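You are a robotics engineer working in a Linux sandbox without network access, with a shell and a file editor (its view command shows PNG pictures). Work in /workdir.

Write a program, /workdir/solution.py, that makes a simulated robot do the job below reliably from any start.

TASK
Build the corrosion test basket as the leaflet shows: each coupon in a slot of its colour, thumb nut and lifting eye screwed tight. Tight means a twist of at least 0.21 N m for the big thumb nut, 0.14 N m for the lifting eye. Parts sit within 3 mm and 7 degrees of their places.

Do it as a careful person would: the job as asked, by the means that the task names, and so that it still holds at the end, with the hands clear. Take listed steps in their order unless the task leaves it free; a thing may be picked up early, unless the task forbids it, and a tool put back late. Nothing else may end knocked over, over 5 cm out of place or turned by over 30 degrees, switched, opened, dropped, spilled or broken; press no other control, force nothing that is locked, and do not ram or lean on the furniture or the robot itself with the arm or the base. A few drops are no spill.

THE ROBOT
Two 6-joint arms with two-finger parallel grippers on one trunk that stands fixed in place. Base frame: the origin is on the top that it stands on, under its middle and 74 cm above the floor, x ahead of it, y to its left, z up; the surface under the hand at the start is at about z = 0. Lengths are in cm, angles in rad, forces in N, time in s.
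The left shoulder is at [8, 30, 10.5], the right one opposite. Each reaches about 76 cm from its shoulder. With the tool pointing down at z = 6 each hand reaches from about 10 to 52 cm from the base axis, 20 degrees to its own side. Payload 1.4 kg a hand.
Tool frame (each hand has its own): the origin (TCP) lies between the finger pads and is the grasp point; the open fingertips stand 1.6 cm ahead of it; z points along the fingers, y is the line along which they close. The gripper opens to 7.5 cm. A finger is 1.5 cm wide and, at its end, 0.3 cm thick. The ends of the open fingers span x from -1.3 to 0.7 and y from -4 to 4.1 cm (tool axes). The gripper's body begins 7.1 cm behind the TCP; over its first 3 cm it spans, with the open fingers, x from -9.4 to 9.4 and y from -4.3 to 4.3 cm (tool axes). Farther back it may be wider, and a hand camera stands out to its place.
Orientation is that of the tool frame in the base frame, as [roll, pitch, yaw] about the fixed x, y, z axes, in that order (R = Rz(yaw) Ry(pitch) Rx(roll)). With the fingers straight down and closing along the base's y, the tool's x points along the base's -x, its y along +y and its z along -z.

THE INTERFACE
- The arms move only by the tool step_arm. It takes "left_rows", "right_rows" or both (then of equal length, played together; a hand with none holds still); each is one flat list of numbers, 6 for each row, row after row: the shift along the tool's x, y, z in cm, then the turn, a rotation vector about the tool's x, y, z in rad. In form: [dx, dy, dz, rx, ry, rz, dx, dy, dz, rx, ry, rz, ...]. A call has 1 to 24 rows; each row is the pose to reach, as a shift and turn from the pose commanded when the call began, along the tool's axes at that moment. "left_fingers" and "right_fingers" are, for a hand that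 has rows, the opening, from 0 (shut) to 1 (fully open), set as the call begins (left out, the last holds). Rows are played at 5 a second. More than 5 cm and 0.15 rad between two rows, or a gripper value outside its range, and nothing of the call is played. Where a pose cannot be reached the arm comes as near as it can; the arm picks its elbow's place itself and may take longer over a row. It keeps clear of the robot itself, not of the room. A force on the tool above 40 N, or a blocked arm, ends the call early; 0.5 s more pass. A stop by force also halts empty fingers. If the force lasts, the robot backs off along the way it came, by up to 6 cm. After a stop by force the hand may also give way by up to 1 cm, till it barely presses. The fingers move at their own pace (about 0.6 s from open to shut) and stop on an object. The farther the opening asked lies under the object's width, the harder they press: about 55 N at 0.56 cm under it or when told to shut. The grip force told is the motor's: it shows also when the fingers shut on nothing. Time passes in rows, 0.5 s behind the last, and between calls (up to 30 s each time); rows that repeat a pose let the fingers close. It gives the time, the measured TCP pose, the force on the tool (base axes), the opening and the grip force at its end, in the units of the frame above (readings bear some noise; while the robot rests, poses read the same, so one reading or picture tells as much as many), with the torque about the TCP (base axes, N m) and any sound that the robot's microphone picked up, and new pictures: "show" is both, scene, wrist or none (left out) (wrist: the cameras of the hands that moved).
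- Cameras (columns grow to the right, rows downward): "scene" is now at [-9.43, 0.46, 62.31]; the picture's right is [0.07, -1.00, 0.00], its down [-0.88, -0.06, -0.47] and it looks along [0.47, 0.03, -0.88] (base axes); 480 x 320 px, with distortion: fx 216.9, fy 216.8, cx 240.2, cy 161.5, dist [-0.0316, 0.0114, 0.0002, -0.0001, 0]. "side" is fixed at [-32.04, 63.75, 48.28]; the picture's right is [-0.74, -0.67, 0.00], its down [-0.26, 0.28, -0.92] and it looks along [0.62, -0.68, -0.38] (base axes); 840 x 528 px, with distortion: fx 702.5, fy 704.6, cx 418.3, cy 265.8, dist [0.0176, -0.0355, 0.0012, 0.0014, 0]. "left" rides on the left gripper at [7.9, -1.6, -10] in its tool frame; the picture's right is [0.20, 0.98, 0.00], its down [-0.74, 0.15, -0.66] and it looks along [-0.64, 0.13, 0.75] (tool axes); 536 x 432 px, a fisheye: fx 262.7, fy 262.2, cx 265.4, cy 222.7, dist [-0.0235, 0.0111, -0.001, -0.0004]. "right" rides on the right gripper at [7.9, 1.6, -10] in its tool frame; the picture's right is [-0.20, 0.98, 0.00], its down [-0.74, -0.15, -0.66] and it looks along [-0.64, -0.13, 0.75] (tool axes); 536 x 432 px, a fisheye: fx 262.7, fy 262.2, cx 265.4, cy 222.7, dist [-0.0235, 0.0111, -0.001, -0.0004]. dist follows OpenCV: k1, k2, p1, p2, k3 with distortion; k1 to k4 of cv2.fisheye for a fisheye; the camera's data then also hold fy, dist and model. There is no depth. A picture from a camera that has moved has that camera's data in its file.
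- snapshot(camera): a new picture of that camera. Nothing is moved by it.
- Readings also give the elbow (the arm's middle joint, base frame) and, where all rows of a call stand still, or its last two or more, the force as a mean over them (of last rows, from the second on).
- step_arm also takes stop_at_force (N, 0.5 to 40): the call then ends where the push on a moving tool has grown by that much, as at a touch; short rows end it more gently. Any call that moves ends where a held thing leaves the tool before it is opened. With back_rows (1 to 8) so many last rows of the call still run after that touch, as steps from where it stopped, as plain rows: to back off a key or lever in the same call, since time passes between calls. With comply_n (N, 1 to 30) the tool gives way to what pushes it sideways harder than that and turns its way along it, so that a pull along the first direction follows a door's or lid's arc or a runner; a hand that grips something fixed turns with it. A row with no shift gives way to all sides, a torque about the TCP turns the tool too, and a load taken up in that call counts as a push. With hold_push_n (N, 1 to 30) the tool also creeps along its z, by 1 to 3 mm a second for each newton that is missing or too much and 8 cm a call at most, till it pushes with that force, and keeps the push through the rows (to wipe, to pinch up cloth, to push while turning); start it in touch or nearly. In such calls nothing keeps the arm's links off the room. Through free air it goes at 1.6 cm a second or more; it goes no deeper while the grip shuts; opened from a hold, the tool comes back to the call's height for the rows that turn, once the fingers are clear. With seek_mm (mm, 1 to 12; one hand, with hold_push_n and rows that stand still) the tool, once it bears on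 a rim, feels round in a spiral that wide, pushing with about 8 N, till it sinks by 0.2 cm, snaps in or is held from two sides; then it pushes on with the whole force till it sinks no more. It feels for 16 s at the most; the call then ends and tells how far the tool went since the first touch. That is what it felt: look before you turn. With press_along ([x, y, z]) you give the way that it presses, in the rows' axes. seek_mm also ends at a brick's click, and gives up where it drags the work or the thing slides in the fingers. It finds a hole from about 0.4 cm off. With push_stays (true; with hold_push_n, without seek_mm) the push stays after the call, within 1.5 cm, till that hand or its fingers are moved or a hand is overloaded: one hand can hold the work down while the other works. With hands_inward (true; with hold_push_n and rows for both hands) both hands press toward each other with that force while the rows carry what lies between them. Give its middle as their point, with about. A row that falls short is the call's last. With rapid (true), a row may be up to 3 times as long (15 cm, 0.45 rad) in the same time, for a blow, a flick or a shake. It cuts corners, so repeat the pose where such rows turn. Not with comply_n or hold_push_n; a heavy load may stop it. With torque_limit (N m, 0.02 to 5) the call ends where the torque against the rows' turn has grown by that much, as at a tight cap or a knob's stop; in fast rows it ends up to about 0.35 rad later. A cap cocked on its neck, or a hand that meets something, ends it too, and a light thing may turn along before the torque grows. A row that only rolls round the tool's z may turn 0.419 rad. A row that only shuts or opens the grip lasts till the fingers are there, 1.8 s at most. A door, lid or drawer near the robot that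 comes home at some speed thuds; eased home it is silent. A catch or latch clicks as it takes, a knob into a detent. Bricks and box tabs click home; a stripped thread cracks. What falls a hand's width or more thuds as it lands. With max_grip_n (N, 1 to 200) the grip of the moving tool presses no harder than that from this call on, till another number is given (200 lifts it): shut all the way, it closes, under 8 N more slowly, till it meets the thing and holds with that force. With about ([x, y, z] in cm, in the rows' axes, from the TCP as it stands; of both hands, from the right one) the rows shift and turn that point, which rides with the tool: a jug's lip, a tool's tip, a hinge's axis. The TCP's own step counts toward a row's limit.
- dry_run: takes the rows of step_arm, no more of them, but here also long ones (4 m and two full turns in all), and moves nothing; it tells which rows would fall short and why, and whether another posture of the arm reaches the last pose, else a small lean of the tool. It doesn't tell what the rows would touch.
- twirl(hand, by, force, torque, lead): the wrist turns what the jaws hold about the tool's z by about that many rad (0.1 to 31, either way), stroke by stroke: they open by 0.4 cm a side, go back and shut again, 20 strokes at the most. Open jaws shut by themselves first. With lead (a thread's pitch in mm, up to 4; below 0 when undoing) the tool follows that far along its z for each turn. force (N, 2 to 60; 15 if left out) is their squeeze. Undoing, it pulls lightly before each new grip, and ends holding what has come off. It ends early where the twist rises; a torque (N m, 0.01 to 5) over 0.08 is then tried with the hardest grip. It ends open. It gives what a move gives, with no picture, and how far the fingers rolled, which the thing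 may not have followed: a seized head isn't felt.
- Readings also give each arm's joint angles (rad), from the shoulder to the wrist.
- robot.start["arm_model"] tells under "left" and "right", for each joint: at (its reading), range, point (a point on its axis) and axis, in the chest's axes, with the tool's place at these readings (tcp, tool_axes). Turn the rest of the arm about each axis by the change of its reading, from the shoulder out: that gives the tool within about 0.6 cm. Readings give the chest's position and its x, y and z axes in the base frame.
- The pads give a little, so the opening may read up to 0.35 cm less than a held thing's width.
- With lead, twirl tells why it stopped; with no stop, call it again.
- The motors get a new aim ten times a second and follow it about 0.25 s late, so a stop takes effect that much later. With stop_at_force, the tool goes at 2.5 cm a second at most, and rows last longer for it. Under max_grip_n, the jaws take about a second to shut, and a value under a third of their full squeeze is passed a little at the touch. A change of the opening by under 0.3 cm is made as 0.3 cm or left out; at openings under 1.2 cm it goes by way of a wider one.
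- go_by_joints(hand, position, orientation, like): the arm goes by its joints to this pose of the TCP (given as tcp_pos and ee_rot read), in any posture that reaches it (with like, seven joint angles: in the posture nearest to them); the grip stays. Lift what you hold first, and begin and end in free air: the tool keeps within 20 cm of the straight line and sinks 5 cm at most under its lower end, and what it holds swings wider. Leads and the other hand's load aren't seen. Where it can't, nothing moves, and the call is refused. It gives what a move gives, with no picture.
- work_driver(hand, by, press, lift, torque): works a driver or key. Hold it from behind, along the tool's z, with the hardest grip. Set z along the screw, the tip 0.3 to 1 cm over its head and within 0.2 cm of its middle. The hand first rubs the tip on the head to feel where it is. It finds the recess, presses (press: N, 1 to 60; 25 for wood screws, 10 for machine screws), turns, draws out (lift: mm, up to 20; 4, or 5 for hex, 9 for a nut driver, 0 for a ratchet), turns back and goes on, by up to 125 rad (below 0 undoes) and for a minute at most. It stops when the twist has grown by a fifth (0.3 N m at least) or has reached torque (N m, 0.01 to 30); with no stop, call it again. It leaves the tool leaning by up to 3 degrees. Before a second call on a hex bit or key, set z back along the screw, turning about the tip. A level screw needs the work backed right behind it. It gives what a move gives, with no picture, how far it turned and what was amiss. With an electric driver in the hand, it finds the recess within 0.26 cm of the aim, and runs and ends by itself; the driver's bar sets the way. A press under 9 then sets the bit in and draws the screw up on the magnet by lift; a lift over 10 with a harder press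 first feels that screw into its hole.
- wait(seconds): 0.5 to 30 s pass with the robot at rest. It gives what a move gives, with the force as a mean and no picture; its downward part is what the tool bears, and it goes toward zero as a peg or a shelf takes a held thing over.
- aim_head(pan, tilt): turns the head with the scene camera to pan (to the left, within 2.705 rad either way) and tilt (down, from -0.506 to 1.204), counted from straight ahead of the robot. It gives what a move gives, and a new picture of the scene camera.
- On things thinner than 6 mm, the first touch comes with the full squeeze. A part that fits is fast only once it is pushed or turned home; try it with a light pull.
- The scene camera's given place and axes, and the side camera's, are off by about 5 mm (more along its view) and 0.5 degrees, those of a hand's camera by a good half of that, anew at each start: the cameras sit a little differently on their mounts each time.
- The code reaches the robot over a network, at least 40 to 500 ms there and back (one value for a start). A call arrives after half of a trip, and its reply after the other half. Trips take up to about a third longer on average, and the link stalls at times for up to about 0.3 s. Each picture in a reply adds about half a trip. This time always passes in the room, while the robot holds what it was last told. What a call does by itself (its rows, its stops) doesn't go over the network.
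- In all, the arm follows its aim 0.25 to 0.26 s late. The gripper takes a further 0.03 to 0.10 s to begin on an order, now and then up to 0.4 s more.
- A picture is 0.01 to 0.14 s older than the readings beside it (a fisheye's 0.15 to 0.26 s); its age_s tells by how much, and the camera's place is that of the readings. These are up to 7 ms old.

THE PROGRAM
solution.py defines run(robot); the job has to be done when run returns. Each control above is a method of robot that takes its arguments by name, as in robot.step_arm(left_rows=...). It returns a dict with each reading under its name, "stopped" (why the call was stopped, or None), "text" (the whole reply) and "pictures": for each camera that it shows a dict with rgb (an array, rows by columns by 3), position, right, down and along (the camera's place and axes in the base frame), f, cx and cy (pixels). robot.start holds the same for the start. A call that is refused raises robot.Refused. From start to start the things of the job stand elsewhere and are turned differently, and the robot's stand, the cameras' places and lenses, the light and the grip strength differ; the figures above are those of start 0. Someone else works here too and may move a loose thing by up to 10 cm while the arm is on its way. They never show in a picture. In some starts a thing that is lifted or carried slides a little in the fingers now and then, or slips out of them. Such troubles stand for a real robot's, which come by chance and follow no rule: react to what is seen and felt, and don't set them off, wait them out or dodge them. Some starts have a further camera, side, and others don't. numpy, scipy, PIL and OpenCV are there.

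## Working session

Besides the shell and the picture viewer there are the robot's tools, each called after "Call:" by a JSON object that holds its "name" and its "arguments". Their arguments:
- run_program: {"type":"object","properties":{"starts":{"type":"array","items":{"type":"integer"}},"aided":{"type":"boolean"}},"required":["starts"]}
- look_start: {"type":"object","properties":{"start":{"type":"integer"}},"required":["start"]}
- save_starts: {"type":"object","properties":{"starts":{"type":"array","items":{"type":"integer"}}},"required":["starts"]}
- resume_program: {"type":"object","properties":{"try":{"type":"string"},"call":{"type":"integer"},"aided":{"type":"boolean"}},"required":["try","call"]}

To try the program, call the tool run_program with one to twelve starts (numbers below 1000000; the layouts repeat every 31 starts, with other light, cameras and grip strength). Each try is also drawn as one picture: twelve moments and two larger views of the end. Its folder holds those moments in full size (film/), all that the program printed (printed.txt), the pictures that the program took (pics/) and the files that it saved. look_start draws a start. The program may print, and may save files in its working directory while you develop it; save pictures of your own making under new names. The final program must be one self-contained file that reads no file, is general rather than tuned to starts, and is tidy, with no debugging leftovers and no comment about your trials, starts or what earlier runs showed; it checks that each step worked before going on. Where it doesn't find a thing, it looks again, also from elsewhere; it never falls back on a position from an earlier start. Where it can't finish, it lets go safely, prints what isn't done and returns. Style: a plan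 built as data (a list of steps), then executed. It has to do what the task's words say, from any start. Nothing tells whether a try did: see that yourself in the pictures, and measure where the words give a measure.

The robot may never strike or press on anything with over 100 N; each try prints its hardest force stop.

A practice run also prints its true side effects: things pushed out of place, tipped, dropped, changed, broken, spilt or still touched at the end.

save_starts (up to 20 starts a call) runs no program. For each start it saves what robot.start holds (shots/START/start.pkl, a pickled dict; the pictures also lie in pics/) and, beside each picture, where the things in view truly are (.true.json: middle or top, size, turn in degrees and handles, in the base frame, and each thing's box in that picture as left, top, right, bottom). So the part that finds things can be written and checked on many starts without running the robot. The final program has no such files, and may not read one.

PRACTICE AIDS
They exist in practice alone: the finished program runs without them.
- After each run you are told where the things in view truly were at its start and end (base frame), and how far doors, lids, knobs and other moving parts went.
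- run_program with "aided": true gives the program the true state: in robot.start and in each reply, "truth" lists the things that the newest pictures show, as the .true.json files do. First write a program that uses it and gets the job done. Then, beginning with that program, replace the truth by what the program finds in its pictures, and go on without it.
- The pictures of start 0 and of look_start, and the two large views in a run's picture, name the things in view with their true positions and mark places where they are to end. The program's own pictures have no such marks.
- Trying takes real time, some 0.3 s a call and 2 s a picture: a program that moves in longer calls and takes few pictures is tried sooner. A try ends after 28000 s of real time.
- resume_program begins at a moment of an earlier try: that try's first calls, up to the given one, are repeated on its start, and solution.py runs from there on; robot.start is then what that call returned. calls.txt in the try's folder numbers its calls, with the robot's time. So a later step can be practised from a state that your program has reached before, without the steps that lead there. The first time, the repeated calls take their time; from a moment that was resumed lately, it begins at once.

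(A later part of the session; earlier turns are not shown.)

View /workdir/scratch/m.png

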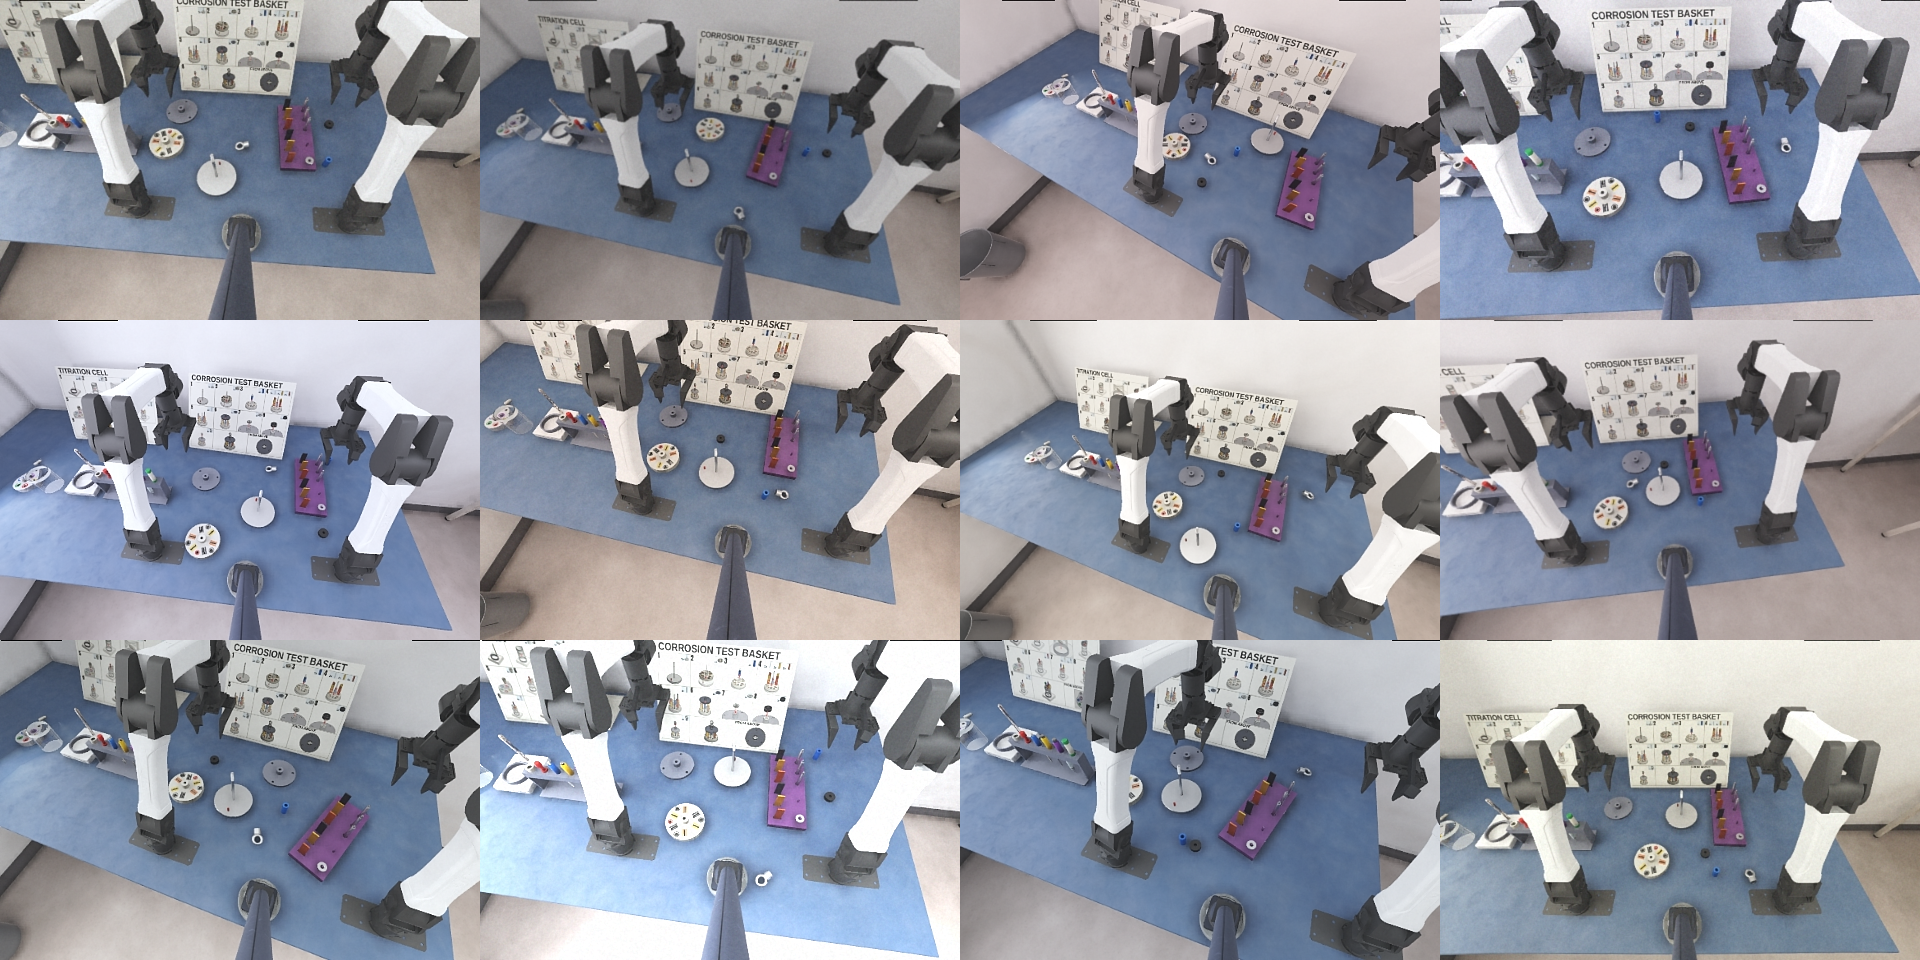

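```bash
cd /workdir; cat > tools/cam.py <<'E'
import numpy as np, cv2, json, pickle
from PIL import Image
def loadpic(path):
    d=json.load(open(path.replace('.png','.json')))
    d={k:(np.array(v) if isinstance(v,list) else v) for k,v in d.items()}
    d['rgb']=np.array(Image.open(path).convert('RGB'))
    return d
def Rof(p): return np.stack([p['right'],p['down'],p['along']],1)
def proj(p,X):
    X=np.atleast_2d(X).astype(float)
    c=(X-p['position'])@Rof(p)
    K=np.array([[p['f'],0,p['cx']],[0,p['fy'],p['cy']],[0,0,1.]])
    if p['model']=='fisheye':
        r=np.hypot(c[:,0],c[:,1]); th=np.arctan2(r,c[:,2]); k=p['dist']
        td=th*(1+k[0]*th**2+k[1]*th**4+k[2]*th**6+k[3]*th**8)
        s=td/np.maximum(r,1e-9)
        return np.stack([p['f']*c[:,0]*s+p['cx'],p['fy']*c[:,1]*s+p['cy']],1)
    return cv2.projectPoints(c,np.zeros(3),np.zeros(3),K,np.array(p['dist'],float))[0][:,0]
def ray(p,uv):
    uv=np.atleast_2d(uv).astype(float)
    K=np.array([[p['f'],0,p['cx']],[0,p['fy'],p['cy']],[0,0,1.]])
    if p['model']=='fisheye':
        x=(uv[:,0]-p['cx'])/p['f']; y=(uv[:,1]-p['cy'])/p['fy']; td=np.hypot(x,y); th=td.copy(); k=p['dist']
        for _ in range(8): th=td/(1+k[0]*th**2+k[1]*th**4+k[2]*th**6+k[3]*th**8)
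        s=np.sin(th)/np.maximum(td,1e-9)
        d=np.stack([x*s,y*s,np.cos(th)],1)
    else:
        n=cv2.undistortPoints(uv[:,None],K,np.array(p['dist'],float))[:,0]
        d=np.c_[n,np.ones(len(n))]; d/=np.linalg.norm(d,axis=1)[:,None]
    return d@Rof(p).T
def onz(p,uv,z):
    d=ray(p,uv); t=(z-p['position'][2])/d[:,2]
    return p['position']+d*t[:,None]
E
python3 - <<'E'
import sys; sys.path.insert(0,'tools')
from cam import *
p=loadpic('shots/3/pics/000_scene.png')
print(onz(p,[[160,110],[287,107]],0))
print(ray(p,[[152,8],[291,7]]),p['position'])
Image.fromarray(p['rgb'][0:120,140:300]).resize((1280,960),Image.LANCZOS).save('scratch/a.png')
E
```

```text
[[ 53.58181169  24.68299293   0.        ]
 [ 53.05077175 -19.28366966   0.        ]]
[[ 0.87535382  0.25253184 -0.41234918]
 [ 0.88162007 -0.2101914  -0.42256676]] [-8.86 -0.31 62.86]
```

View /workdir/scratch/a.png

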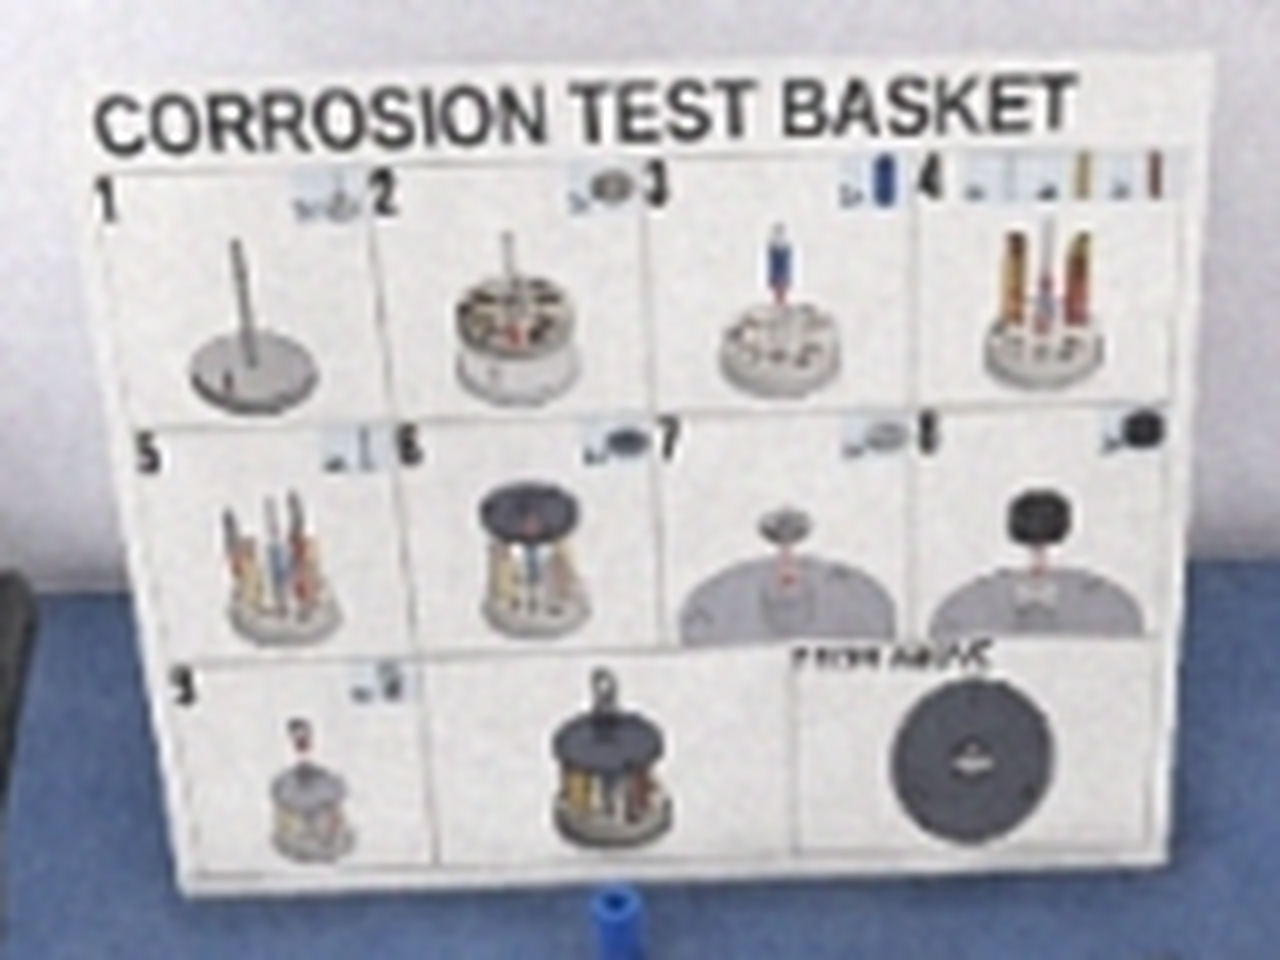

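```bash
cd /workdir; cat > solution.py <<'E'
import numpy as np
from scipy.spatial.transform import Rotation as Rot

def run(robot):
    print([m for m in dir(robot) if not m.startswith('_')])
    n=np.array([-0.73,0,0.68]); up=np.array([0.68,0,0.73])
    z=-n; x=-up; y=np.cross(z,x)
    R=np.stack([x,y,z],1)
    e=Rot.from_matrix(R).as_euler('xyz')
    for hand,ys in (('left',[18,7]),('right',[-3,-13])):
        for yy in ys:
            for v in (27,17,9):
                p=np.array([53.3,yy,0])+up*v+n*7
                try:
                    r=robot.go_by_joints(hand=hand,position=list(p),orientation=list(e))
                    print(p,r[hand+'_tcp_pos'],r[hand+'_ee_rot'],r['time_s'])
                    r=robot.snapshot(camera=hand)
                except robot.Refused as ex:
                    print('refused',ex)
        r=robot.go_by_joints(hand=hand,position=[35,30 if hand=='left' else -30,20],orientation=[np.pi,0,np.pi])
        print(r['text'])
    r=robot.snapshot(camera='scene'); print(r.keys()); print(r['text'])
E
```

```text
(no output)
```

Call:
{"name": "run_program", "arguments": {"starts": [3], "aided": true}}

```text
start 3: the program crashed; ended at 7 s after 11 calls; force stops 0; side effects: none; picture: runs/004_start3/film.png
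truly, at the start (base frame, cm): basket foot middle [25.1, -2.0, 7.4], turned 87.0 degrees; slotted carrier middle [20.8, 18.8, 1.8], turned -108.0 degrees; keeper disc middle [40.1, 25.0, 1.2], turned 38.0 degrees; copper coupon middle [19.9, -16.9, 3.9], turned -86.0 degrees; brass coupon middle [36.7, -15.8, 3.9], turned -86.0 degrees; steel coupon middle [28.3, -16.3, 3.9], turned -86.0 degrees; copper coupon middle [32.5, -16.0, 3.9], turned -86.0 degrees; brass coupon middle [24.1, -16.6, 3.9], turned -86.0 degrees; steel coupon middle [40.8, -15.5, 3.9], turned -86.0 degrees; guard rod middle [32.9, -22.2, 4.5], turned -86.0 degrees; guard rod middle [37.1, -22.0, 4.5], turned -86.0 degrees; guard rod middle [41.2, -21.7, 4.5], turned -86.0 degrees; spacer sleeve middle [48.1, 4.7, 2.0], turned -55.0 degrees; thick washer middle [20.3, -23.1, 3.1], turned -86.0 degrees; big thumb nut middle [44.6, -5.8, 0.7], turned -91.0 degrees; lifting eye middle [35.5, -34.6, 0.8], turned -84.0 degrees
truly, at the end (base frame, cm): basket foot middle [25.1, -2.0, 7.4], turned 87.0 degrees; slotted carrier middle [20.8, 18.8, 1.8], turned -108.0 degrees; keeper disc middle [40.1, 25.0, 1.2], turned 38.0 degrees; copper coupon middle [19.9, -16.9, 3.9], turned -86.0 degrees; brass coupon middle [36.7, -15.8, 3.9], turned -86.0 degrees; steel coupon middle [28.3, -16.3, 3.9], turned -86.0 degrees; copper coupon middle [32.5, -16.0, 3.9], turned -86.0 degrees; brass coupon middle [24.1, -16.6, 3.9], turned -86.0 degrees; steel coupon middle [40.8, -15.5, 3.9], turned -86.0 degrees; guard rod middle [32.9, -22.2, 4.5], turned -86.0 degrees; guard rod middle [37.1, -22.0, 4.5], turned -86.0 degrees; guard rod middle [41.2, -21.7, 4.5], turned -86.0 degrees; spacer sleeve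 middle [48.1, 4.7, 2.0], turned -55.0 degrees; thick washer middle [20.3, -23.1, 3.1], turned -86.0 degrees; big thumb nut middle [44.6, -5.8, 0.7], turned -91.0 degrees; lifting eye middle [35.5, -34.6, 0.8], turned -84.0 degrees
['Refused', 'start']
refused it found no way there; nothing moved
[59.75 18.   17.17] [59.5, 18.05, 17.27] [3.14, 0.815, 3.131] 1.2
[54.31 18.   11.33] [54.36, 18.09, 10.67] [3.135, 0.798, 3.13] 2.7
refused it found no way there; nothing moved
[59.75  7.   17.17] [59.84, 7.06, 17.72] [-3.128, 0.831, -3.14] 4.6
[54.31  7.   11.33] [54.43, 7.01, 10.66] [3.131, 0.799, 3.126] 6.2
Traceback (most recent call last):
  File "solution.py", line 20, in run
    r=robot.go_by_joints(hand=hand,position=[35,30 if hand=='left' else -30,20],orientation=[np.pi,0,np.pi])
Refused: it found no way there; nothing moved
```

```bash
cd /workdir; ls -R runs/004_start3; cat runs/004_start3/calls.txt; python3 - <<'E'
from PIL import Image
import glob
fs=sorted(glob.glob('runs/004_start3/pics/*left.png'))[-4:]
print(fs)
W=Image.new('RGB',(536*2,432*2))
for i,f in enumerate(fs):
    W.paste(Image.open(f).rotate(180),(536*(i%2),432*(i//2)))
W.resize((536*3,432*3),Image.LANCZOS).save('scratch/m.png')
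E
```

```text
runs/004_start3:
calls.txt
film
film.png
pics
printed.txt
solution.py

runs/004_start3/film:
00_0s.png
01_0s.png
02_0s.png
03_6s.png
04_6s.png
05_6s.png
06_6s.png
07_6s.png
08_6s.png
09_7s.png
10_7s.png
11_7s.png

runs/004_start3/pics:
000_left.json
000_left.png
000_right.json
000_right.png
000_scene.json
000_scene.png
000_side.json
000_side.png
003_left.json
003_left.png
005_left.json
005_left.png
008_left.json
008_left.png
011_left.json
011_left.png
1 1.2 s go_by_joints
2 1.4 s snapshot
3 2.7 s go_by_joints
4 2.8 s snapshot
5 4.6 s go_by_joints
6 4.8 s snapshot
7 6.2 s go_by_joints
8 6.3 s snapshot
['runs/004_start3/pics/003_left.png', 'runs/004_start3/pics/005_left.png', 'runs/004_start3/pics/008_left.png', 'runs/004_start3/pics/011_left.png']
```

View /workdir/scratch/m.png

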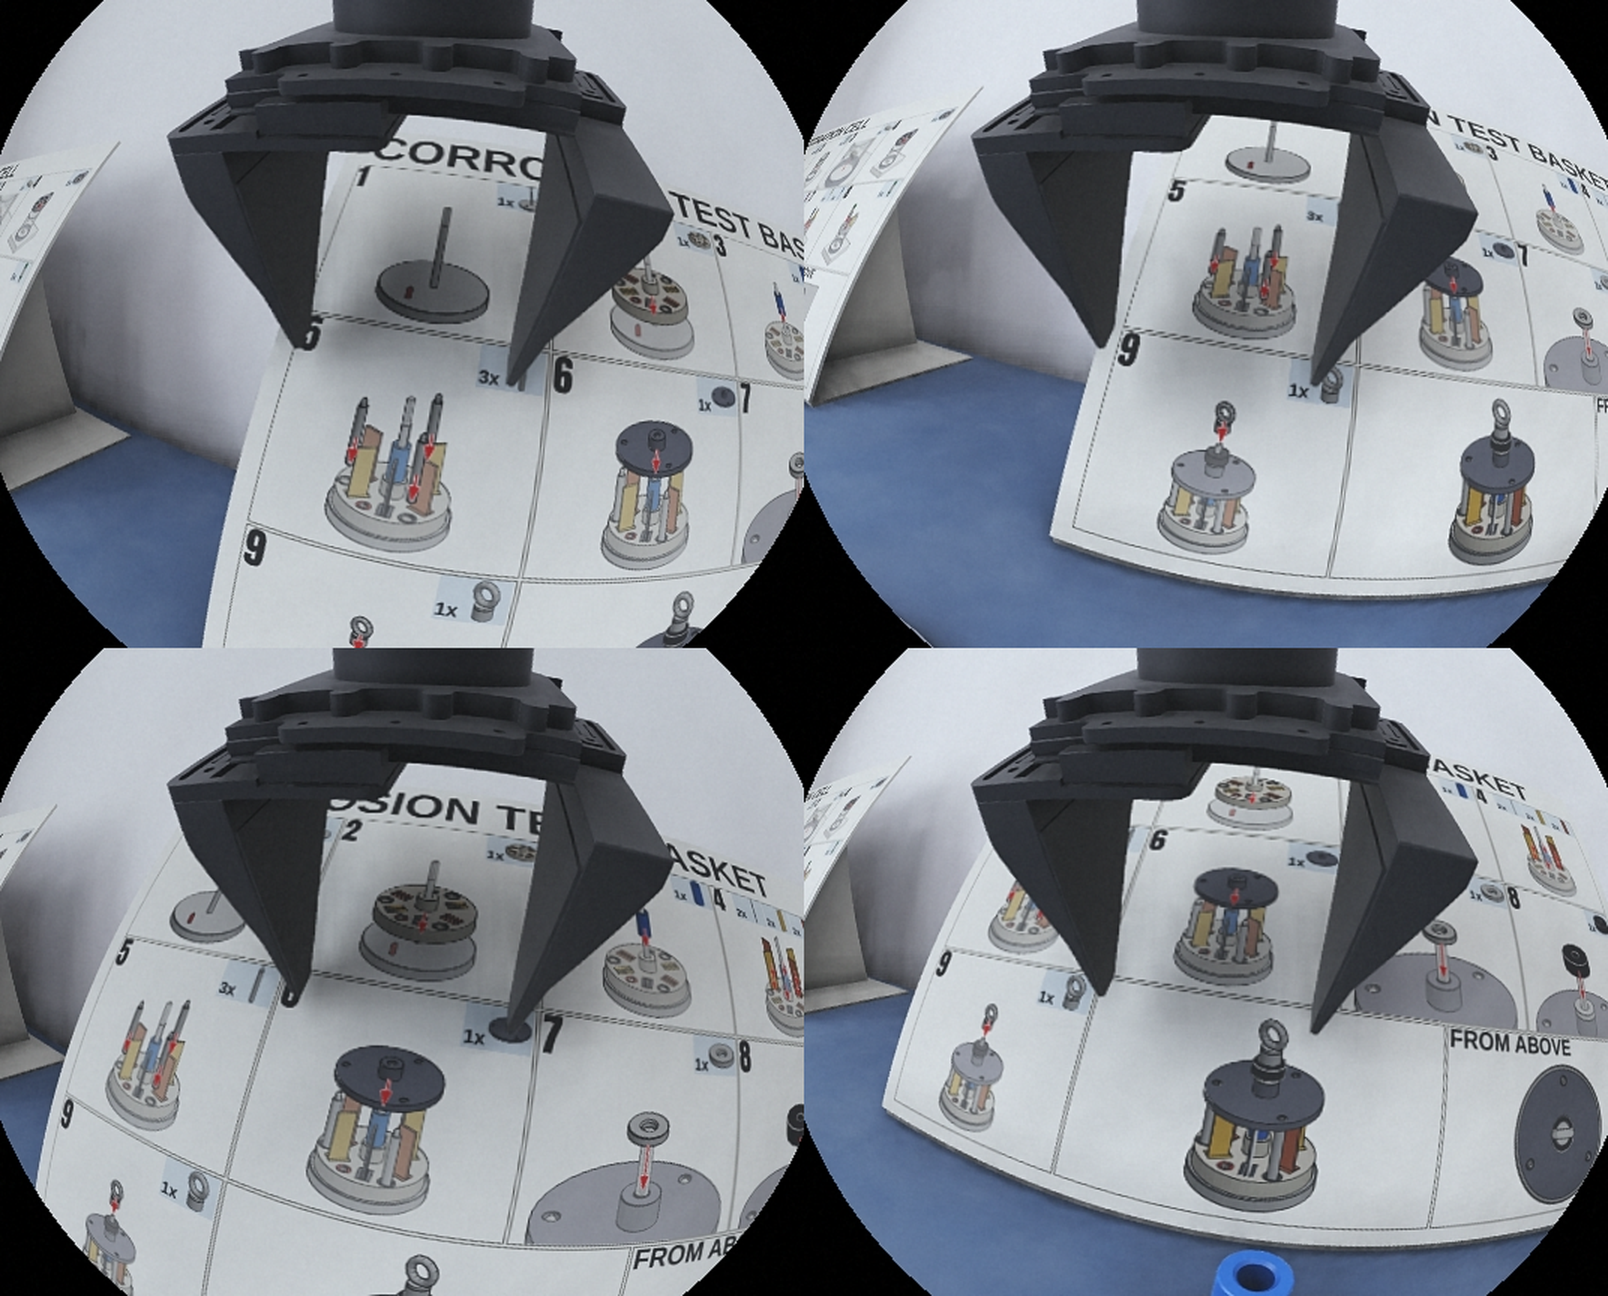

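```bash
cd /workdir; cat > tools/kin.py <<'E'
import numpy as np, pickle
from scipy.spatial.transform import Rotation as Rot
def rv(v): return Rot.from_rotvec(v).as_matrix()
def fk(m,q,chest=np.array([0,0,10.5])):
    R=np.eye(3); t=np.zeros(3); pts=[];axs=[]
    for i in range(7):
        a=np.array(m['axis'][i],float); p=np.array(m['point'][i],float)
        pts.append(R@p+t+chest); 
        if not a.any(): axs.append(a); continue
        a/=np.linalg.norm(a); axs.append(R@a)
        Q=rv(a*(q[i]-m['at'][i])); t=t+R@(p-Q@p); R=R@Q
    return R@np.array(m['tcp'])+t+chest, R@np.array(m['tool_axes']).T, np.array(pts), np.array(axs)
if __name__=='__main__':
    np.set_printoptions(precision=3,suppress=True)
    for s in (0,5):
      st=pickle.load(open(f'/workdir/shots/{s}/start.pkl','rb'))
      for h in ('left','right'):
        m=st['arm_model'][h]
        p,R,pts,axs=fk(m,[0,0,0,np.pi/2,np.pi/2,np.pi/2,0])
        print(h,p,'\n',R,'\n',np.c_[pts,axs],m['range'])
E
python3 tools/kin.py
```

```text
left [28.099 30.001 18.872] 
 [[-1. -0. -0.]
 [-0.  1. -0.]
 [-0. -0. -1.]] 
 [[ 6.    30.     6.41   0.     0.    -1.   ]
 [ 8.    29.998 10.5   -0.     1.     0.   ]
 [ 8.    29.998 10.5    0.     0.     0.   ]
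 [ 8.002 29.997 36.905 -0.     1.     0.   ]
 [32.496 30.001 42.907 -0.     1.     0.   ]
 [36.443 29.997 35.501  1.     0.    -0.   ]
 [32.496 29.999 31.977  0.     0.     1.   ]] [[-2.58309, 3.01942], [-1.53589, 2.05949], [0.0, 0.0], [0.03491, 3.05433], [-1.53589, 1.53589], [0.03491, 3.10669], [-2.05949, 2.05949]]
right [ 28.098 -29.997  18.871] 
 [[-1.  0.  0.]
 [ 0.  1.  0.]
 [-0.  0. -1.]] 
 [[  6.    -30.      6.41    0.      0.      1.   ]
 [  8.    -29.997  10.5    -0.      1.      0.   ]
 [  8.    -29.997  10.5     0.      0.      0.   ]
 [  8.    -29.994  36.9    -0.      1.     -0.   ]
 [ 32.497 -29.995  42.903  -0.      1.      0.   ]
 [ 36.454 -29.997  35.505  -1.     -0.     -0.   ]
 [ 32.497 -29.995  31.97    0.      0.     -1.   ]] [[-2.58309, 3.01942], [-1.53589, 2.05949], [0.0, 0.0], [0.03491, 3.05433], [-1.53589, 1.53589], [0.03491, 3.10669], [-2.05949, 2.05949]]
left [28.105 30.003 18.87 ] 
 [[-1. -0.  0.]
 [ 0.  1.  0.]
 [-0.  0. -1.]] 
 [[ 6.    30.     6.41   0.     0.    -1.   ]
 [ 8.    29.998 10.5   -0.     1.     0.   ]
 [ 8.    29.998 10.5    0.     0.     0.   ]
 [ 7.997 29.997 36.905 -0.     1.     0.   ]
 [32.498 30.001 42.904 -0.     1.     0.   ]
 [36.447 29.996 35.505  1.    -0.     0.   ]
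 [32.495 30.001 31.974 -0.    -0.     1.   ]] [[-2.58309, 3.01942], [-1.53589, 2.05949], [0.0, 0.0], [0.03491, 3.05433], [-1.53589, 1.53589], [0.03491, 3.10669], [-2.05949, 2.05949]]
right [ 28.097 -29.998  18.872] 
 [[-1. -0. -0.]
 [-0.  1. -0.]
 [ 0. -0. -1.]] 
 [[  6.    -30.      6.41    0.      0.      1.   ]
 [  8.    -29.995  10.5    -0.      1.      0.   ]
 [  8.    -29.995  10.5     0.      0.      0.   ]
 [  7.996 -30.     36.9    -0.      1.     -0.   ]
 [ 32.503 -29.995  42.905  -0.      1.      0.   ]
 [ 36.451 -30.003  35.497  -1.     -0.      0.   ]
 [ 32.494 -30.003  31.971  -0.     -0.     -1.   ]] [[-2.58309, 3.01942], [-1.53589, 2.05949], [0.0, 0.0], [0.03491, 3.05433], [-1.53589, 1.53589], [0.03491, 3.10669], [-2.05949, 2.05949]]
```

```bash
cd /workdir; mkdir -p dev; cat > dev/base.py <<'E'
import numpy as np, pickle
from scipy.spatial.transform import Rotation as Rot
np.set_printoptions(precision=3,suppress=True,linewidth=150)
def rv(v): return Rot.from_rotvec(v).as_matrix()
def Rx(a): return rv([a,0,0])
def Ry(a): return rv([0,a,0])
def Rz(a): return rv([0,0,a])
DOWN=np.diag([-1.,1,-1])
def ori(yaw,pitch=0): return Rz(yaw)@Ry(-pitch)@DOWN
SH={'left':np.array([6,30,10.5]),'right':np.array([6,-30,10.5])}
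L1=26.4; L2=np.hypot(24.5,6); A2=np.arctan2(6,24.5)
def ik(h,p,R):
    """q = (azimuth, shoulder, elbow, wrist pitch, side, roll)"""
    w=p-R@np.array([4.4,0,16.63])-SH[h]
    az=np.arctan2(w[1],w[0])
    a,b,c=Rot.from_matrix(Rz(-az)@R@DOWN).as_euler('YXZ')
    r=np.hypot(w[0],w[1])-2+7.4*np.sin(a); z=w[2]+7.4*np.cos(a)
    d=np.hypot(r,z)
    c1=(L1**2+d*d-L2**2)/(2*L1*d); c2=(L1**2+L2**2-d*d)/(2*L1*L2)
    if abs(c1)>1 or abs(c2)>1: return None
    q2=np.arctan2(r,z)-np.arccos(c1); q4=np.pi-np.arccos(c2)+A2
    return np.array([az,q2,q4,np.pi+a-q2-q4,b,c])
def fk(h,q):
    az,q2,q4,q5,b,c=q; a=q2+q4+q5-np.pi
    R=Rz(az)@Ry(a)@Rx(b)@Rz(c)@DOWN
    r=2+L1*np.sin(q2)+L2*np.sin(q2+q4-A2)-7.4*np.sin(a); z=L1*np.cos(q2)+L2*np.cos(q2+q4-A2)-7.4*np.cos(a)
    return SH[h]+np.array([r*np.cos(az),r*np.sin(az),z])+R@np.array([4.4,0,16.63]),R
LO=np.array([-2.5,-1.5,0.3,-1.536,-1.5,-2.059]);HI=np.array([2.5,2.05,3.05,1.536,1.5,2.059])
def margin(h,p,R):
    q=ik(h,np.array(p,float),R)
    return -1 if q is None else min((q-LO).min(),(HI-q).min())
def qread(h,r):
    j=r[h+'_joint angles']
    return np.array([-j[0],j[1],j[3],j[4],j[5]-np.pi/2,j[6]]) if h=='left' else np.array([j[0],j[1],j[3],j[4],np.pi/2-j[5],-j[6]])
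def pose(h,r): return np.array(r[h+'_tcp_pos']),Rot.from_euler('xyz',r[h+'_ee_rot']).as_matrix()
class Bot:
    def __init__(s,robot):
        s.r=robot; s.cmd={}; s.last=robot.start; s.log=[]
    def keep(s,r,tag=''):
        if 'left_tcp_pos' in r: s.last=r
        s.log.append(dict(tag=tag,cmd={h:(c[0].copy(),c[1].copy()) for h,c in s.cmd.items()},r={k:v for k,v in r.items()}))
        return r
    def save(s): pickle.dump(s.log,open('log.pkl','wb'))
    def jump(s,h,p,R):
        r=s.r.go_by_joints(hand=h,position=[float(x) for x in p],orientation=[float(x) for x in Rot.from_matrix(R).as_euler('xyz')])
        s.cmd[h]=(np.array(p,float),R); return s.keep(r,'jump')
    def rows(s,h,poses,tag='',**kw):
        p0,R0=s.cmd[h]; rows=[]
        for p,R in poses: rows+=list(R0.T@(np.array(p)-p0))+list(Rot.from_matrix(R0.T@R).as_rotvec())
        r=s.r.step_arm(**{h+'_rows':[float(x) for x in rows]},**kw)
        s.cmd[h]=(np.array(poses[-1][0],float),poses[-1][1]); return s.keep(r,tag)
    def line(s,h,p,R=None,step=3.,turn=0.12,hold=1,joint=False,**kw):
        p0,R0=s.cmd[h]; p=np.array(p,float); R=R0 if R is None else R
        w=Rot.from_matrix(R0.T@R).as_rotvec()
        n=int(max(1,np.ceil(np.linalg.norm(p-p0)/step),np.ceil(np.linalg.norm(w)/turn)))
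        if joint:
            q0,q1=ik(h,p0,R0),ik(h,p,R); n=int(n*1.5+1)
            P=[fk(h,q0+(q1-q0)*k/n) for k in range(1,n+1)]
        else: P=[(p0+(p-p0)*k/n,R0@rv(w*k/n)) for k in range(1,n+1)]
        P+=[P[-1]]*hold
        while len(P)>24: s.rows(h,P[:24]); P=P[24:]
        return s.rows(h,P,**kw)
    def snap(s,c,tag=''): return s.keep(s.r.snapshot(camera=c),tag)
E
python3 - <<'E'
import sys; sys.path.insert(0,'dev'); sys.path.insert(0,'tools')
from base import *
import kin
st=pickle.load(open('shots/3/start.pkl','rb'))
for h in ('left','right'):
    j=[0.3,0.5,0,1.2,1.0,1.9,0.7]
    p,R,_,_=kin.fk(st['arm_model'][h],j)
    q=qread(h,{h+'_joint angles':j}); p2,R2=fk(h,q)
    print(p-p2,abs(R-R2).max(),ik(h,p,R)-q)
print('max z of TCP by radius (cols) and pitch (rows), yaw 0')
rs=range(10,62,4); print('     ',*[f'{r:5d}' for r in rs])
for yaw in (0,90,115):
  for pit in (-30,-20,-10,0,5,10,20,30,45):
    row=[]
    for r in rs:
        zs=[z for z in np.arange(0,40,.25) if margin('right',[6+r,-30,z],ori(np.radians(yaw),np.radians(pit)))>0.03]
        row.append(max(zs) if zs else np.nan)
    print(f'{yaw:3d} {pit:3d}',*[f'{r:5.1f}' for r in row])
E
```

```text
[-0.003  0.004  0.008] 0.00012516694694777314 [ 0. -0.  0.  0. -0. -0.]
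[ 0.003 -0.002 -0.002] 0.00016899305523970787 [-0.  0. -0.  0.  0. -0.]
max z of TCP by radius (cols) and pitch (rows), yaw 0
         10    14    18    22    26    30    34    38    42    46    50    54    58
  0 -30   9.5   9.2   8.2   6.5   4.0   0.2   nan   nan   nan   nan   nan   nan   nan
  0 -20  11.0  11.2  11.0  10.2   8.8   6.2   2.8   nan   nan   nan   nan   nan   nan
  0 -10  12.5  13.5  14.0  13.8  12.8  11.2   9.0   5.5   0.0   nan   nan   nan   nan
  0   0  14.0  15.8  16.8  17.2  17.0  16.0  14.5  12.0   8.5   2.8   nan   nan   nan
  0   5  15.0  17.0  18.2  19.0  19.0  18.2  17.0  15.0  12.0   7.2   nan   nan   nan
  0  10  16.0  18.2  20.0  20.8  21.0  20.5  19.5  17.8  15.2  11.2   4.5   nan   nan
  0  20  18.2  21.2  23.5  24.8  25.2  25.2  24.5  23.2  21.2  18.2  13.2   5.2   nan
  0  30  21.5  25.0  27.2  29.0  29.8  30.0  29.5  28.5  26.8  24.2  20.2  14.5   6.8
  0  45  27.8  31.8  34.2  36.0  37.0  37.2  37.0  36.2  34.8  32.2  29.0  25.0  20.0
 90 -30  10.5  12.2  14.0  15.0  15.5  15.5  14.8  13.2  11.0   7.0   nan   nan   nan
 90 -20  11.0  13.2  14.8  16.0  16.5  16.2  15.5  14.0  11.8   8.0   1.8   nan   nan
 90 -10  11.5  14.0  15.5  16.5  17.0  16.8  16.0  14.5  12.0   8.5   2.8   nan   nan
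 90   0  11.8  14.2  15.8  16.8  17.2  17.0  16.0  14.5  12.2   8.8   3.0   nan   nan
 90   5  11.8  14.0  15.8  16.8  17.0  16.8  16.0  14.5  12.2   8.8   3.0   nan   nan
 90  10  11.2  13.8  15.5  16.5  16.8  16.8  15.8  14.2  12.0   8.5   3.0   nan   nan
 90  20   9.5  12.5  14.5  15.5  16.0  16.0  15.2  13.8  11.5   8.0   2.5   nan   nan
 90  30   nan  10.5  12.8  14.0  14.8  14.8  14.2  12.8  10.5   7.0   1.5   nan   nan
 90  45   nan   nan   nan   nan  11.5  11.8  11.2  10.0   7.8   4.2   nan   nan   nan
115 -30  10.0  13.0  16.2  18.8  20.8  21.8  22.2  22.0  21.0  19.2  16.0  11.0   nan
115 -20  10.2  13.5  16.5  18.5  20.0  20.5  20.8  20.0  18.8  16.5  13.0   7.2   nan
115 -10  10.5  13.8  16.0  17.8  18.8  19.0  18.8  17.8  16.2  13.5   9.8   3.2   nan
115   0  10.2  13.0  15.0  16.5  17.0  17.0  16.5  15.2  13.5  10.5   6.0   nan   nan
115   5   9.8  12.5  14.2  15.5  16.0  16.0  15.2  14.0  12.0   8.8   4.0   nan   nan
115  10   9.0  11.8  13.5  14.5  15.0  14.8  14.0  12.5  10.2   7.0   1.8   nan   nan
115  20   nan   nan   nan   nan   nan   nan   nan   nan   nan   nan   nan   nan   nan
115  30   nan   nan   nan   nan   nan   nan   nan   nan   nan   nan   nan   nan   nan
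115  45   nan   nan   nan   nan   nan   nan   nan   nan   nan   nan   nan   nan   nan
```

```bash
cd /workdir; cat > dev/e1.py <<'E'
def run(robot):
    b=Bot(robot)
    D=np.radians
    def look(h,tgt,yaw,pit,back,lift=0,tag=''):
        # camera ray through the target 18 degrees above the optical axis
        R=ori(D(yaw),D(pit)); s=1 if h=='right' else -1
        cam=np.array([7.9,1.6*s,-10]); d=np.array([-0.3,-0.06*s,0.95])
        p=np.array(tgt)-R@(cam+d*back)
        print(tag,p,margin(h,p,R))
        if margin(h,p,R)<0: return
        b.line(h,p,R,joint=True,hold=2); b.snap(h,tag)
    for h,y in (('left',30),('right',-30)): b.jump(h,[34,y,16],ori(0,D(10)))
    h='left'
    look(h,(40.1,25,1),0,-5,19,tag='keeper')
    b.line(h,[30,28,14],ori(0,0),joint=True)
    look(h,(20.8,18.8,2),-30,-17,19,tag='carrier top')
    look(h,(20.8,18.8,2),-90,0,17.5,tag='carrier')
    look(h,(20.8,18.8,2),-30,25,18,tag='carrier slant')
    look(h,(25.1,-2,3),-60,20,24,tag='foot')
    look(h,(25.1,-2,10),-60,45,19,tag='foot top')
    b.line(h,[25,25,20],ori(0,D(30)),joint=True)
    h='right'
    look(h,(35.5,-34.6,1),0,-5,16.5,tag='eye')
    look(h,(35.5,-34.6,1),0,30,16.5,tag='eye')
    b.line(h,[30,-30,15],ori(0,0),joint=True)
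    look(h,(22,-21,3),40,-10,21,tag='washer')
    look(h,(22,-21,3),60,20,21,tag='washer')
    look(h,(37,-20,6),30,15,19,tag='rods')
    b.line(h,[42,-12,16],ori(D(30),D(25)),joint=True)
    look(h,(44.6,-5.8,1),35,10,16.5,tag='nut')
    look(h,(48.1,4.7,2),40,25,17,tag='sleeve')
    b.line(h,[42,-12,20],ori(D(30),D(30)),joint=True)
    b.line(h,[30,-25,20],ori(D(0),D(20)),joint=True)
    b.snap('side')
    b.save()
E
cat dev/base.py dev/e1.py > solution.py
```

```text
(no output)
```

Call:
{"name": "run_program", "arguments": {"starts": [3], "aided": true}}

```text
start 3: the program ran to its end; ended at 62 s after 35 calls; force stops 0; side effects: none; picture: runs/005_start3/film.png
truly, at the start (base frame, cm): basket foot middle [25.1, -2.0, 7.4], turned 87.0 degrees; slotted carrier middle [20.8, 18.8, 1.8], turned -108.0 degrees; keeper disc middle [40.1, 25.0, 1.2], turned 38.0 degrees; copper coupon middle [19.9, -16.9, 3.9], turned -86.0 degrees; brass coupon middle [36.7, -15.8, 3.9], turned -86.0 degrees; steel coupon middle [28.3, -16.3, 3.9], turned -86.0 degrees; copper coupon middle [32.5, -16.0, 3.9], turned -86.0 degrees; brass coupon middle [24.1, -16.6, 3.9], turned -86.0 degrees; steel coupon middle [40.8, -15.5, 3.9], turned -86.0 degrees; guard rod middle [32.9, -22.2, 4.5], turned -86.0 degrees; guard rod middle [37.1, -22.0, 4.5], turned -86.0 degrees; guard rod middle [41.2, -21.7, 4.5], turned -86.0 degrees; spacer sleeve middle [48.1, 4.7, 2.0], turned -55.0 degrees; thick washer middle [20.3, -23.1, 3.1], turned -86.0 degrees; big thumb nut middle [44.6, -5.8, 0.7], turned -91.0 degrees; lifting eye middle [35.5, -34.6, 0.8], turned -84.0 degrees
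truly, at the end (base frame, cm): basket foot middle [25.1, -2.0, 7.4], turned 87.0 degrees; slotted carrier middle [20.8, 18.8, 1.8], turned -108.0 degrees; keeper disc middle [40.1, 25.0, 1.2], turned 38.0 degrees; copper coupon middle [19.9, -16.9, 3.9], turned -86.0 degrees; brass coupon middle [36.7, -15.8, 3.9], turned -86.0 degrees; steel coupon middle [28.3, -16.3, 3.9], turned -86.0 degrees; copper coupon middle [32.5, -16.0, 3.9], turned -86.0 degrees; brass coupon middle [24.1, -16.6, 3.9], turned -86.0 degrees; steel coupon middle [40.8, -15.5, 3.9], turned -86.0 degrees; guard rod middle [32.9, -22.2, 4.5], turned -86.0 degrees; guard rod middle [37.1, -22.0, 4.5], turned -86.0 degrees; guard rod middle [41.2, -21.7, 4.5], turned -86.0 degrees; spacer sleeve middle [48.1, 4.7, 2.0], turned -55.0 degrees; thick washer middle [20.3, -23.1, 3.1], turned -86.0 degrees; big thumb nut middle [44.6, -5.8, 0.7], turned -91.0 degrees; lifting eye middle [35.5, -34.6, 0.8], turned -84.0 degrees
keeper [42.993 25.46   8.828] 0.06752964992035881
carrier top [24.89  16.97   9.055] 0.11180839802169418
carrier [21.35  16.15   8.625] 0.36738207943778267
carrier slant [20.424 19.618  9.491] 0.5872197030273951
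foot [23.379  1.302 15.267] 0.45268747206304516
foot top [23.43   1.812 17.248] 0.9243767175752473
eye [ 38.933 -35.21    6.396] 0.2637292469559256
eye [ 35.217 -35.21    7.39 ] 0.8124781800458605
washer [ 24.749 -19.137  12.521] 0.08452621814476613
washer [ 21.345 -22.815  12.897] 0.33196994062493834
rods [ 37.266 -20.378  14.345] 0.37905000234449426
nut [46.522 -5.199  7.101] 0.18217292477098912
sleeve [48.426  4.216  8.757] 0.18109441533223009
```

```bash
cd /workdir; ls runs runs/005_start3 runs/005_start3/pics; cat runs/005_start3/calls.txt | head -40
```

```text
runs:
002_start1
004_start3
005_start3

runs/005_start3:
calls.txt
film
film.png
log.pkl
pics
printed.txt
solution.py

runs/005_start3/pics:
000_left.json
000_left.png
000_right.json
000_right.png
000_scene.json
000_scene.png
000_side.json
000_side.png
004_left.json
004_left.png
008_left.json
008_left.png
011_left.json
011_left.png
013_left.json
013_left.png
016_left.json
016_left.png
018_left.json
018_left.png
022_right.json
022_right.png
025_right.json
025_right.png
029_right.json
029_right.png
031_right.json
031_right.png
034_right.json
034_right.png
038_right.json
038_right.png
040_right.json
040_right.png
044_side.json
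044_side.png
1 1.1 s go_by_joints
2 2.2 s go_by_joints
3 4.9 s step_arm
4 5.0 s snapshot
5 7.5 s step_arm
6 10.6 s step_arm
7 10.7 s snapshot
8 15.1 s step_arm
9 15.2 s snapshot
10 19.6 s step_arm
11 19.7 s snapshot
12 23.1 s step_arm
13 23.2 s snapshot
14 25.7 s step_arm
15 25.9 s snapshot
16 29.6 s step_arm
17 32.1 s step_arm
18 32.2 s snapshot
19 35.4 s step_arm
20 35.6 s snapshot
21 38.1 s step_arm
22 41.1 s step_arm
23 41.3 s snapshot
24 44.4 s step_arm
25 44.6 s snapshot
26 47.7 s step_arm
27 47.9 s snapshot
28 50.2 s step_arm
29 52.9 s step_arm
30 53.0 s snapshot
31 55.8 s step_arm
32 55.9 s snapshot
33 59.0 s step_arm
34 61.9 s step_arm
35 62.0 s snapshot
```

```bash
cd /workdir; cat > tools/mont.py <<'E'
import sys
from PIL import Image
# usage: mont.py out cols scale x0,y0,x1,y1|- files...
out,cols,sc,box=sys.argv[1],int(sys.argv[2]),float(sys.argv[3]),sys.argv[4]
ims=[Image.open(f).convert('RGB') for f in sys.argv[5:]]
if box!='-': ims=[i.crop(tuple(map(int,box.split(',')))) for i in ims]
ims=[i.resize((int(i.width*sc),int(i.height*sc)),Image.BICUBIC) for i in ims]
w=max(i.width for i in ims);h=max(i.height for i in ims)
W=Image.new('RGB',(w*cols,h*((len(ims)+cols-1)//cols)))
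for k,i in enumerate(ims): W.paste(i,(w*(k%cols),h*(k//cols)))
W.save(out)
E
P=runs/005_start3/pics; python3 tools/mont.py scratch/m.png 2 2.6 130,10,410,250 $P/004_left.png $P/008_left.png $P/011_left.png $P/013_left.png
```

```text
(no output)
```

View /workdir/scratch/m.png

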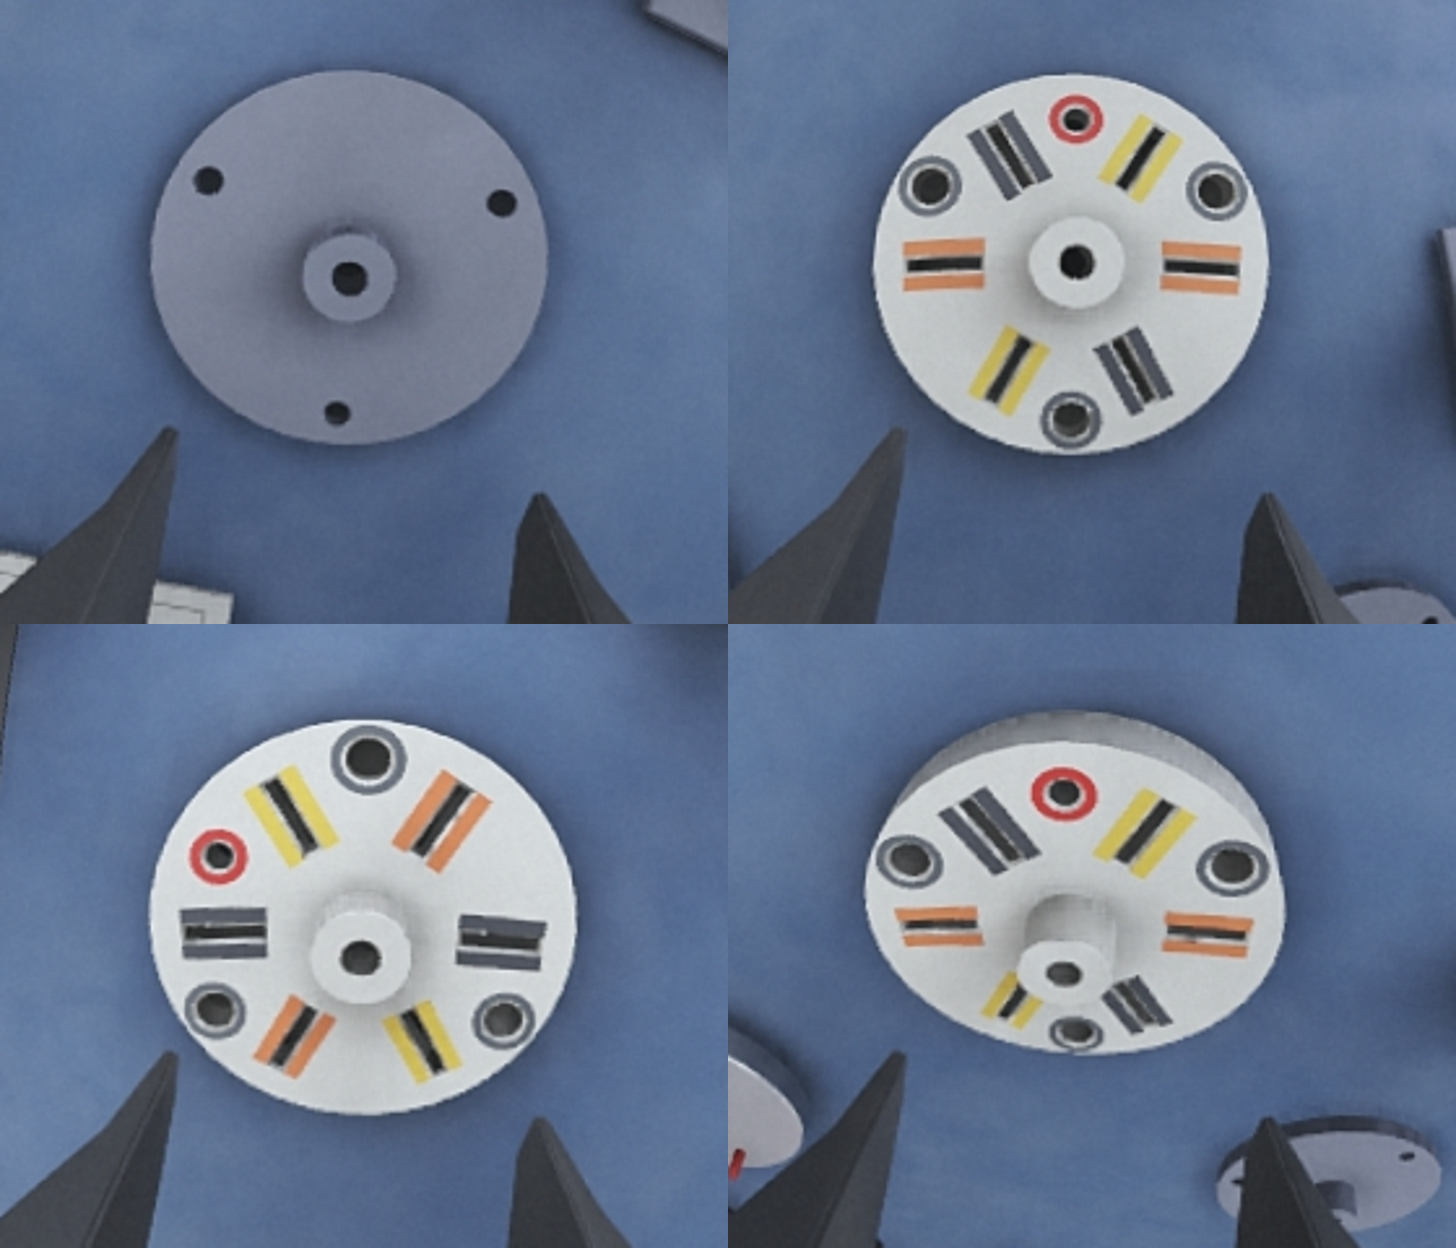

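```bash
cd /workdir; P=runs/005_start3/pics; python3 tools/mont.py scratch/m.png 3 2.0 130,10,410,290 $P/016_left.png $P/018_left.png $P/029_right.png $P/031_right.png $P/034_right.png $P/040_right.png;  python3 tools/mont.py scratch/a.png 3 5 215,70,315,170 $P/022_right.png $P/025_right.png $P/038_right.png
```

```text
(no output)
```

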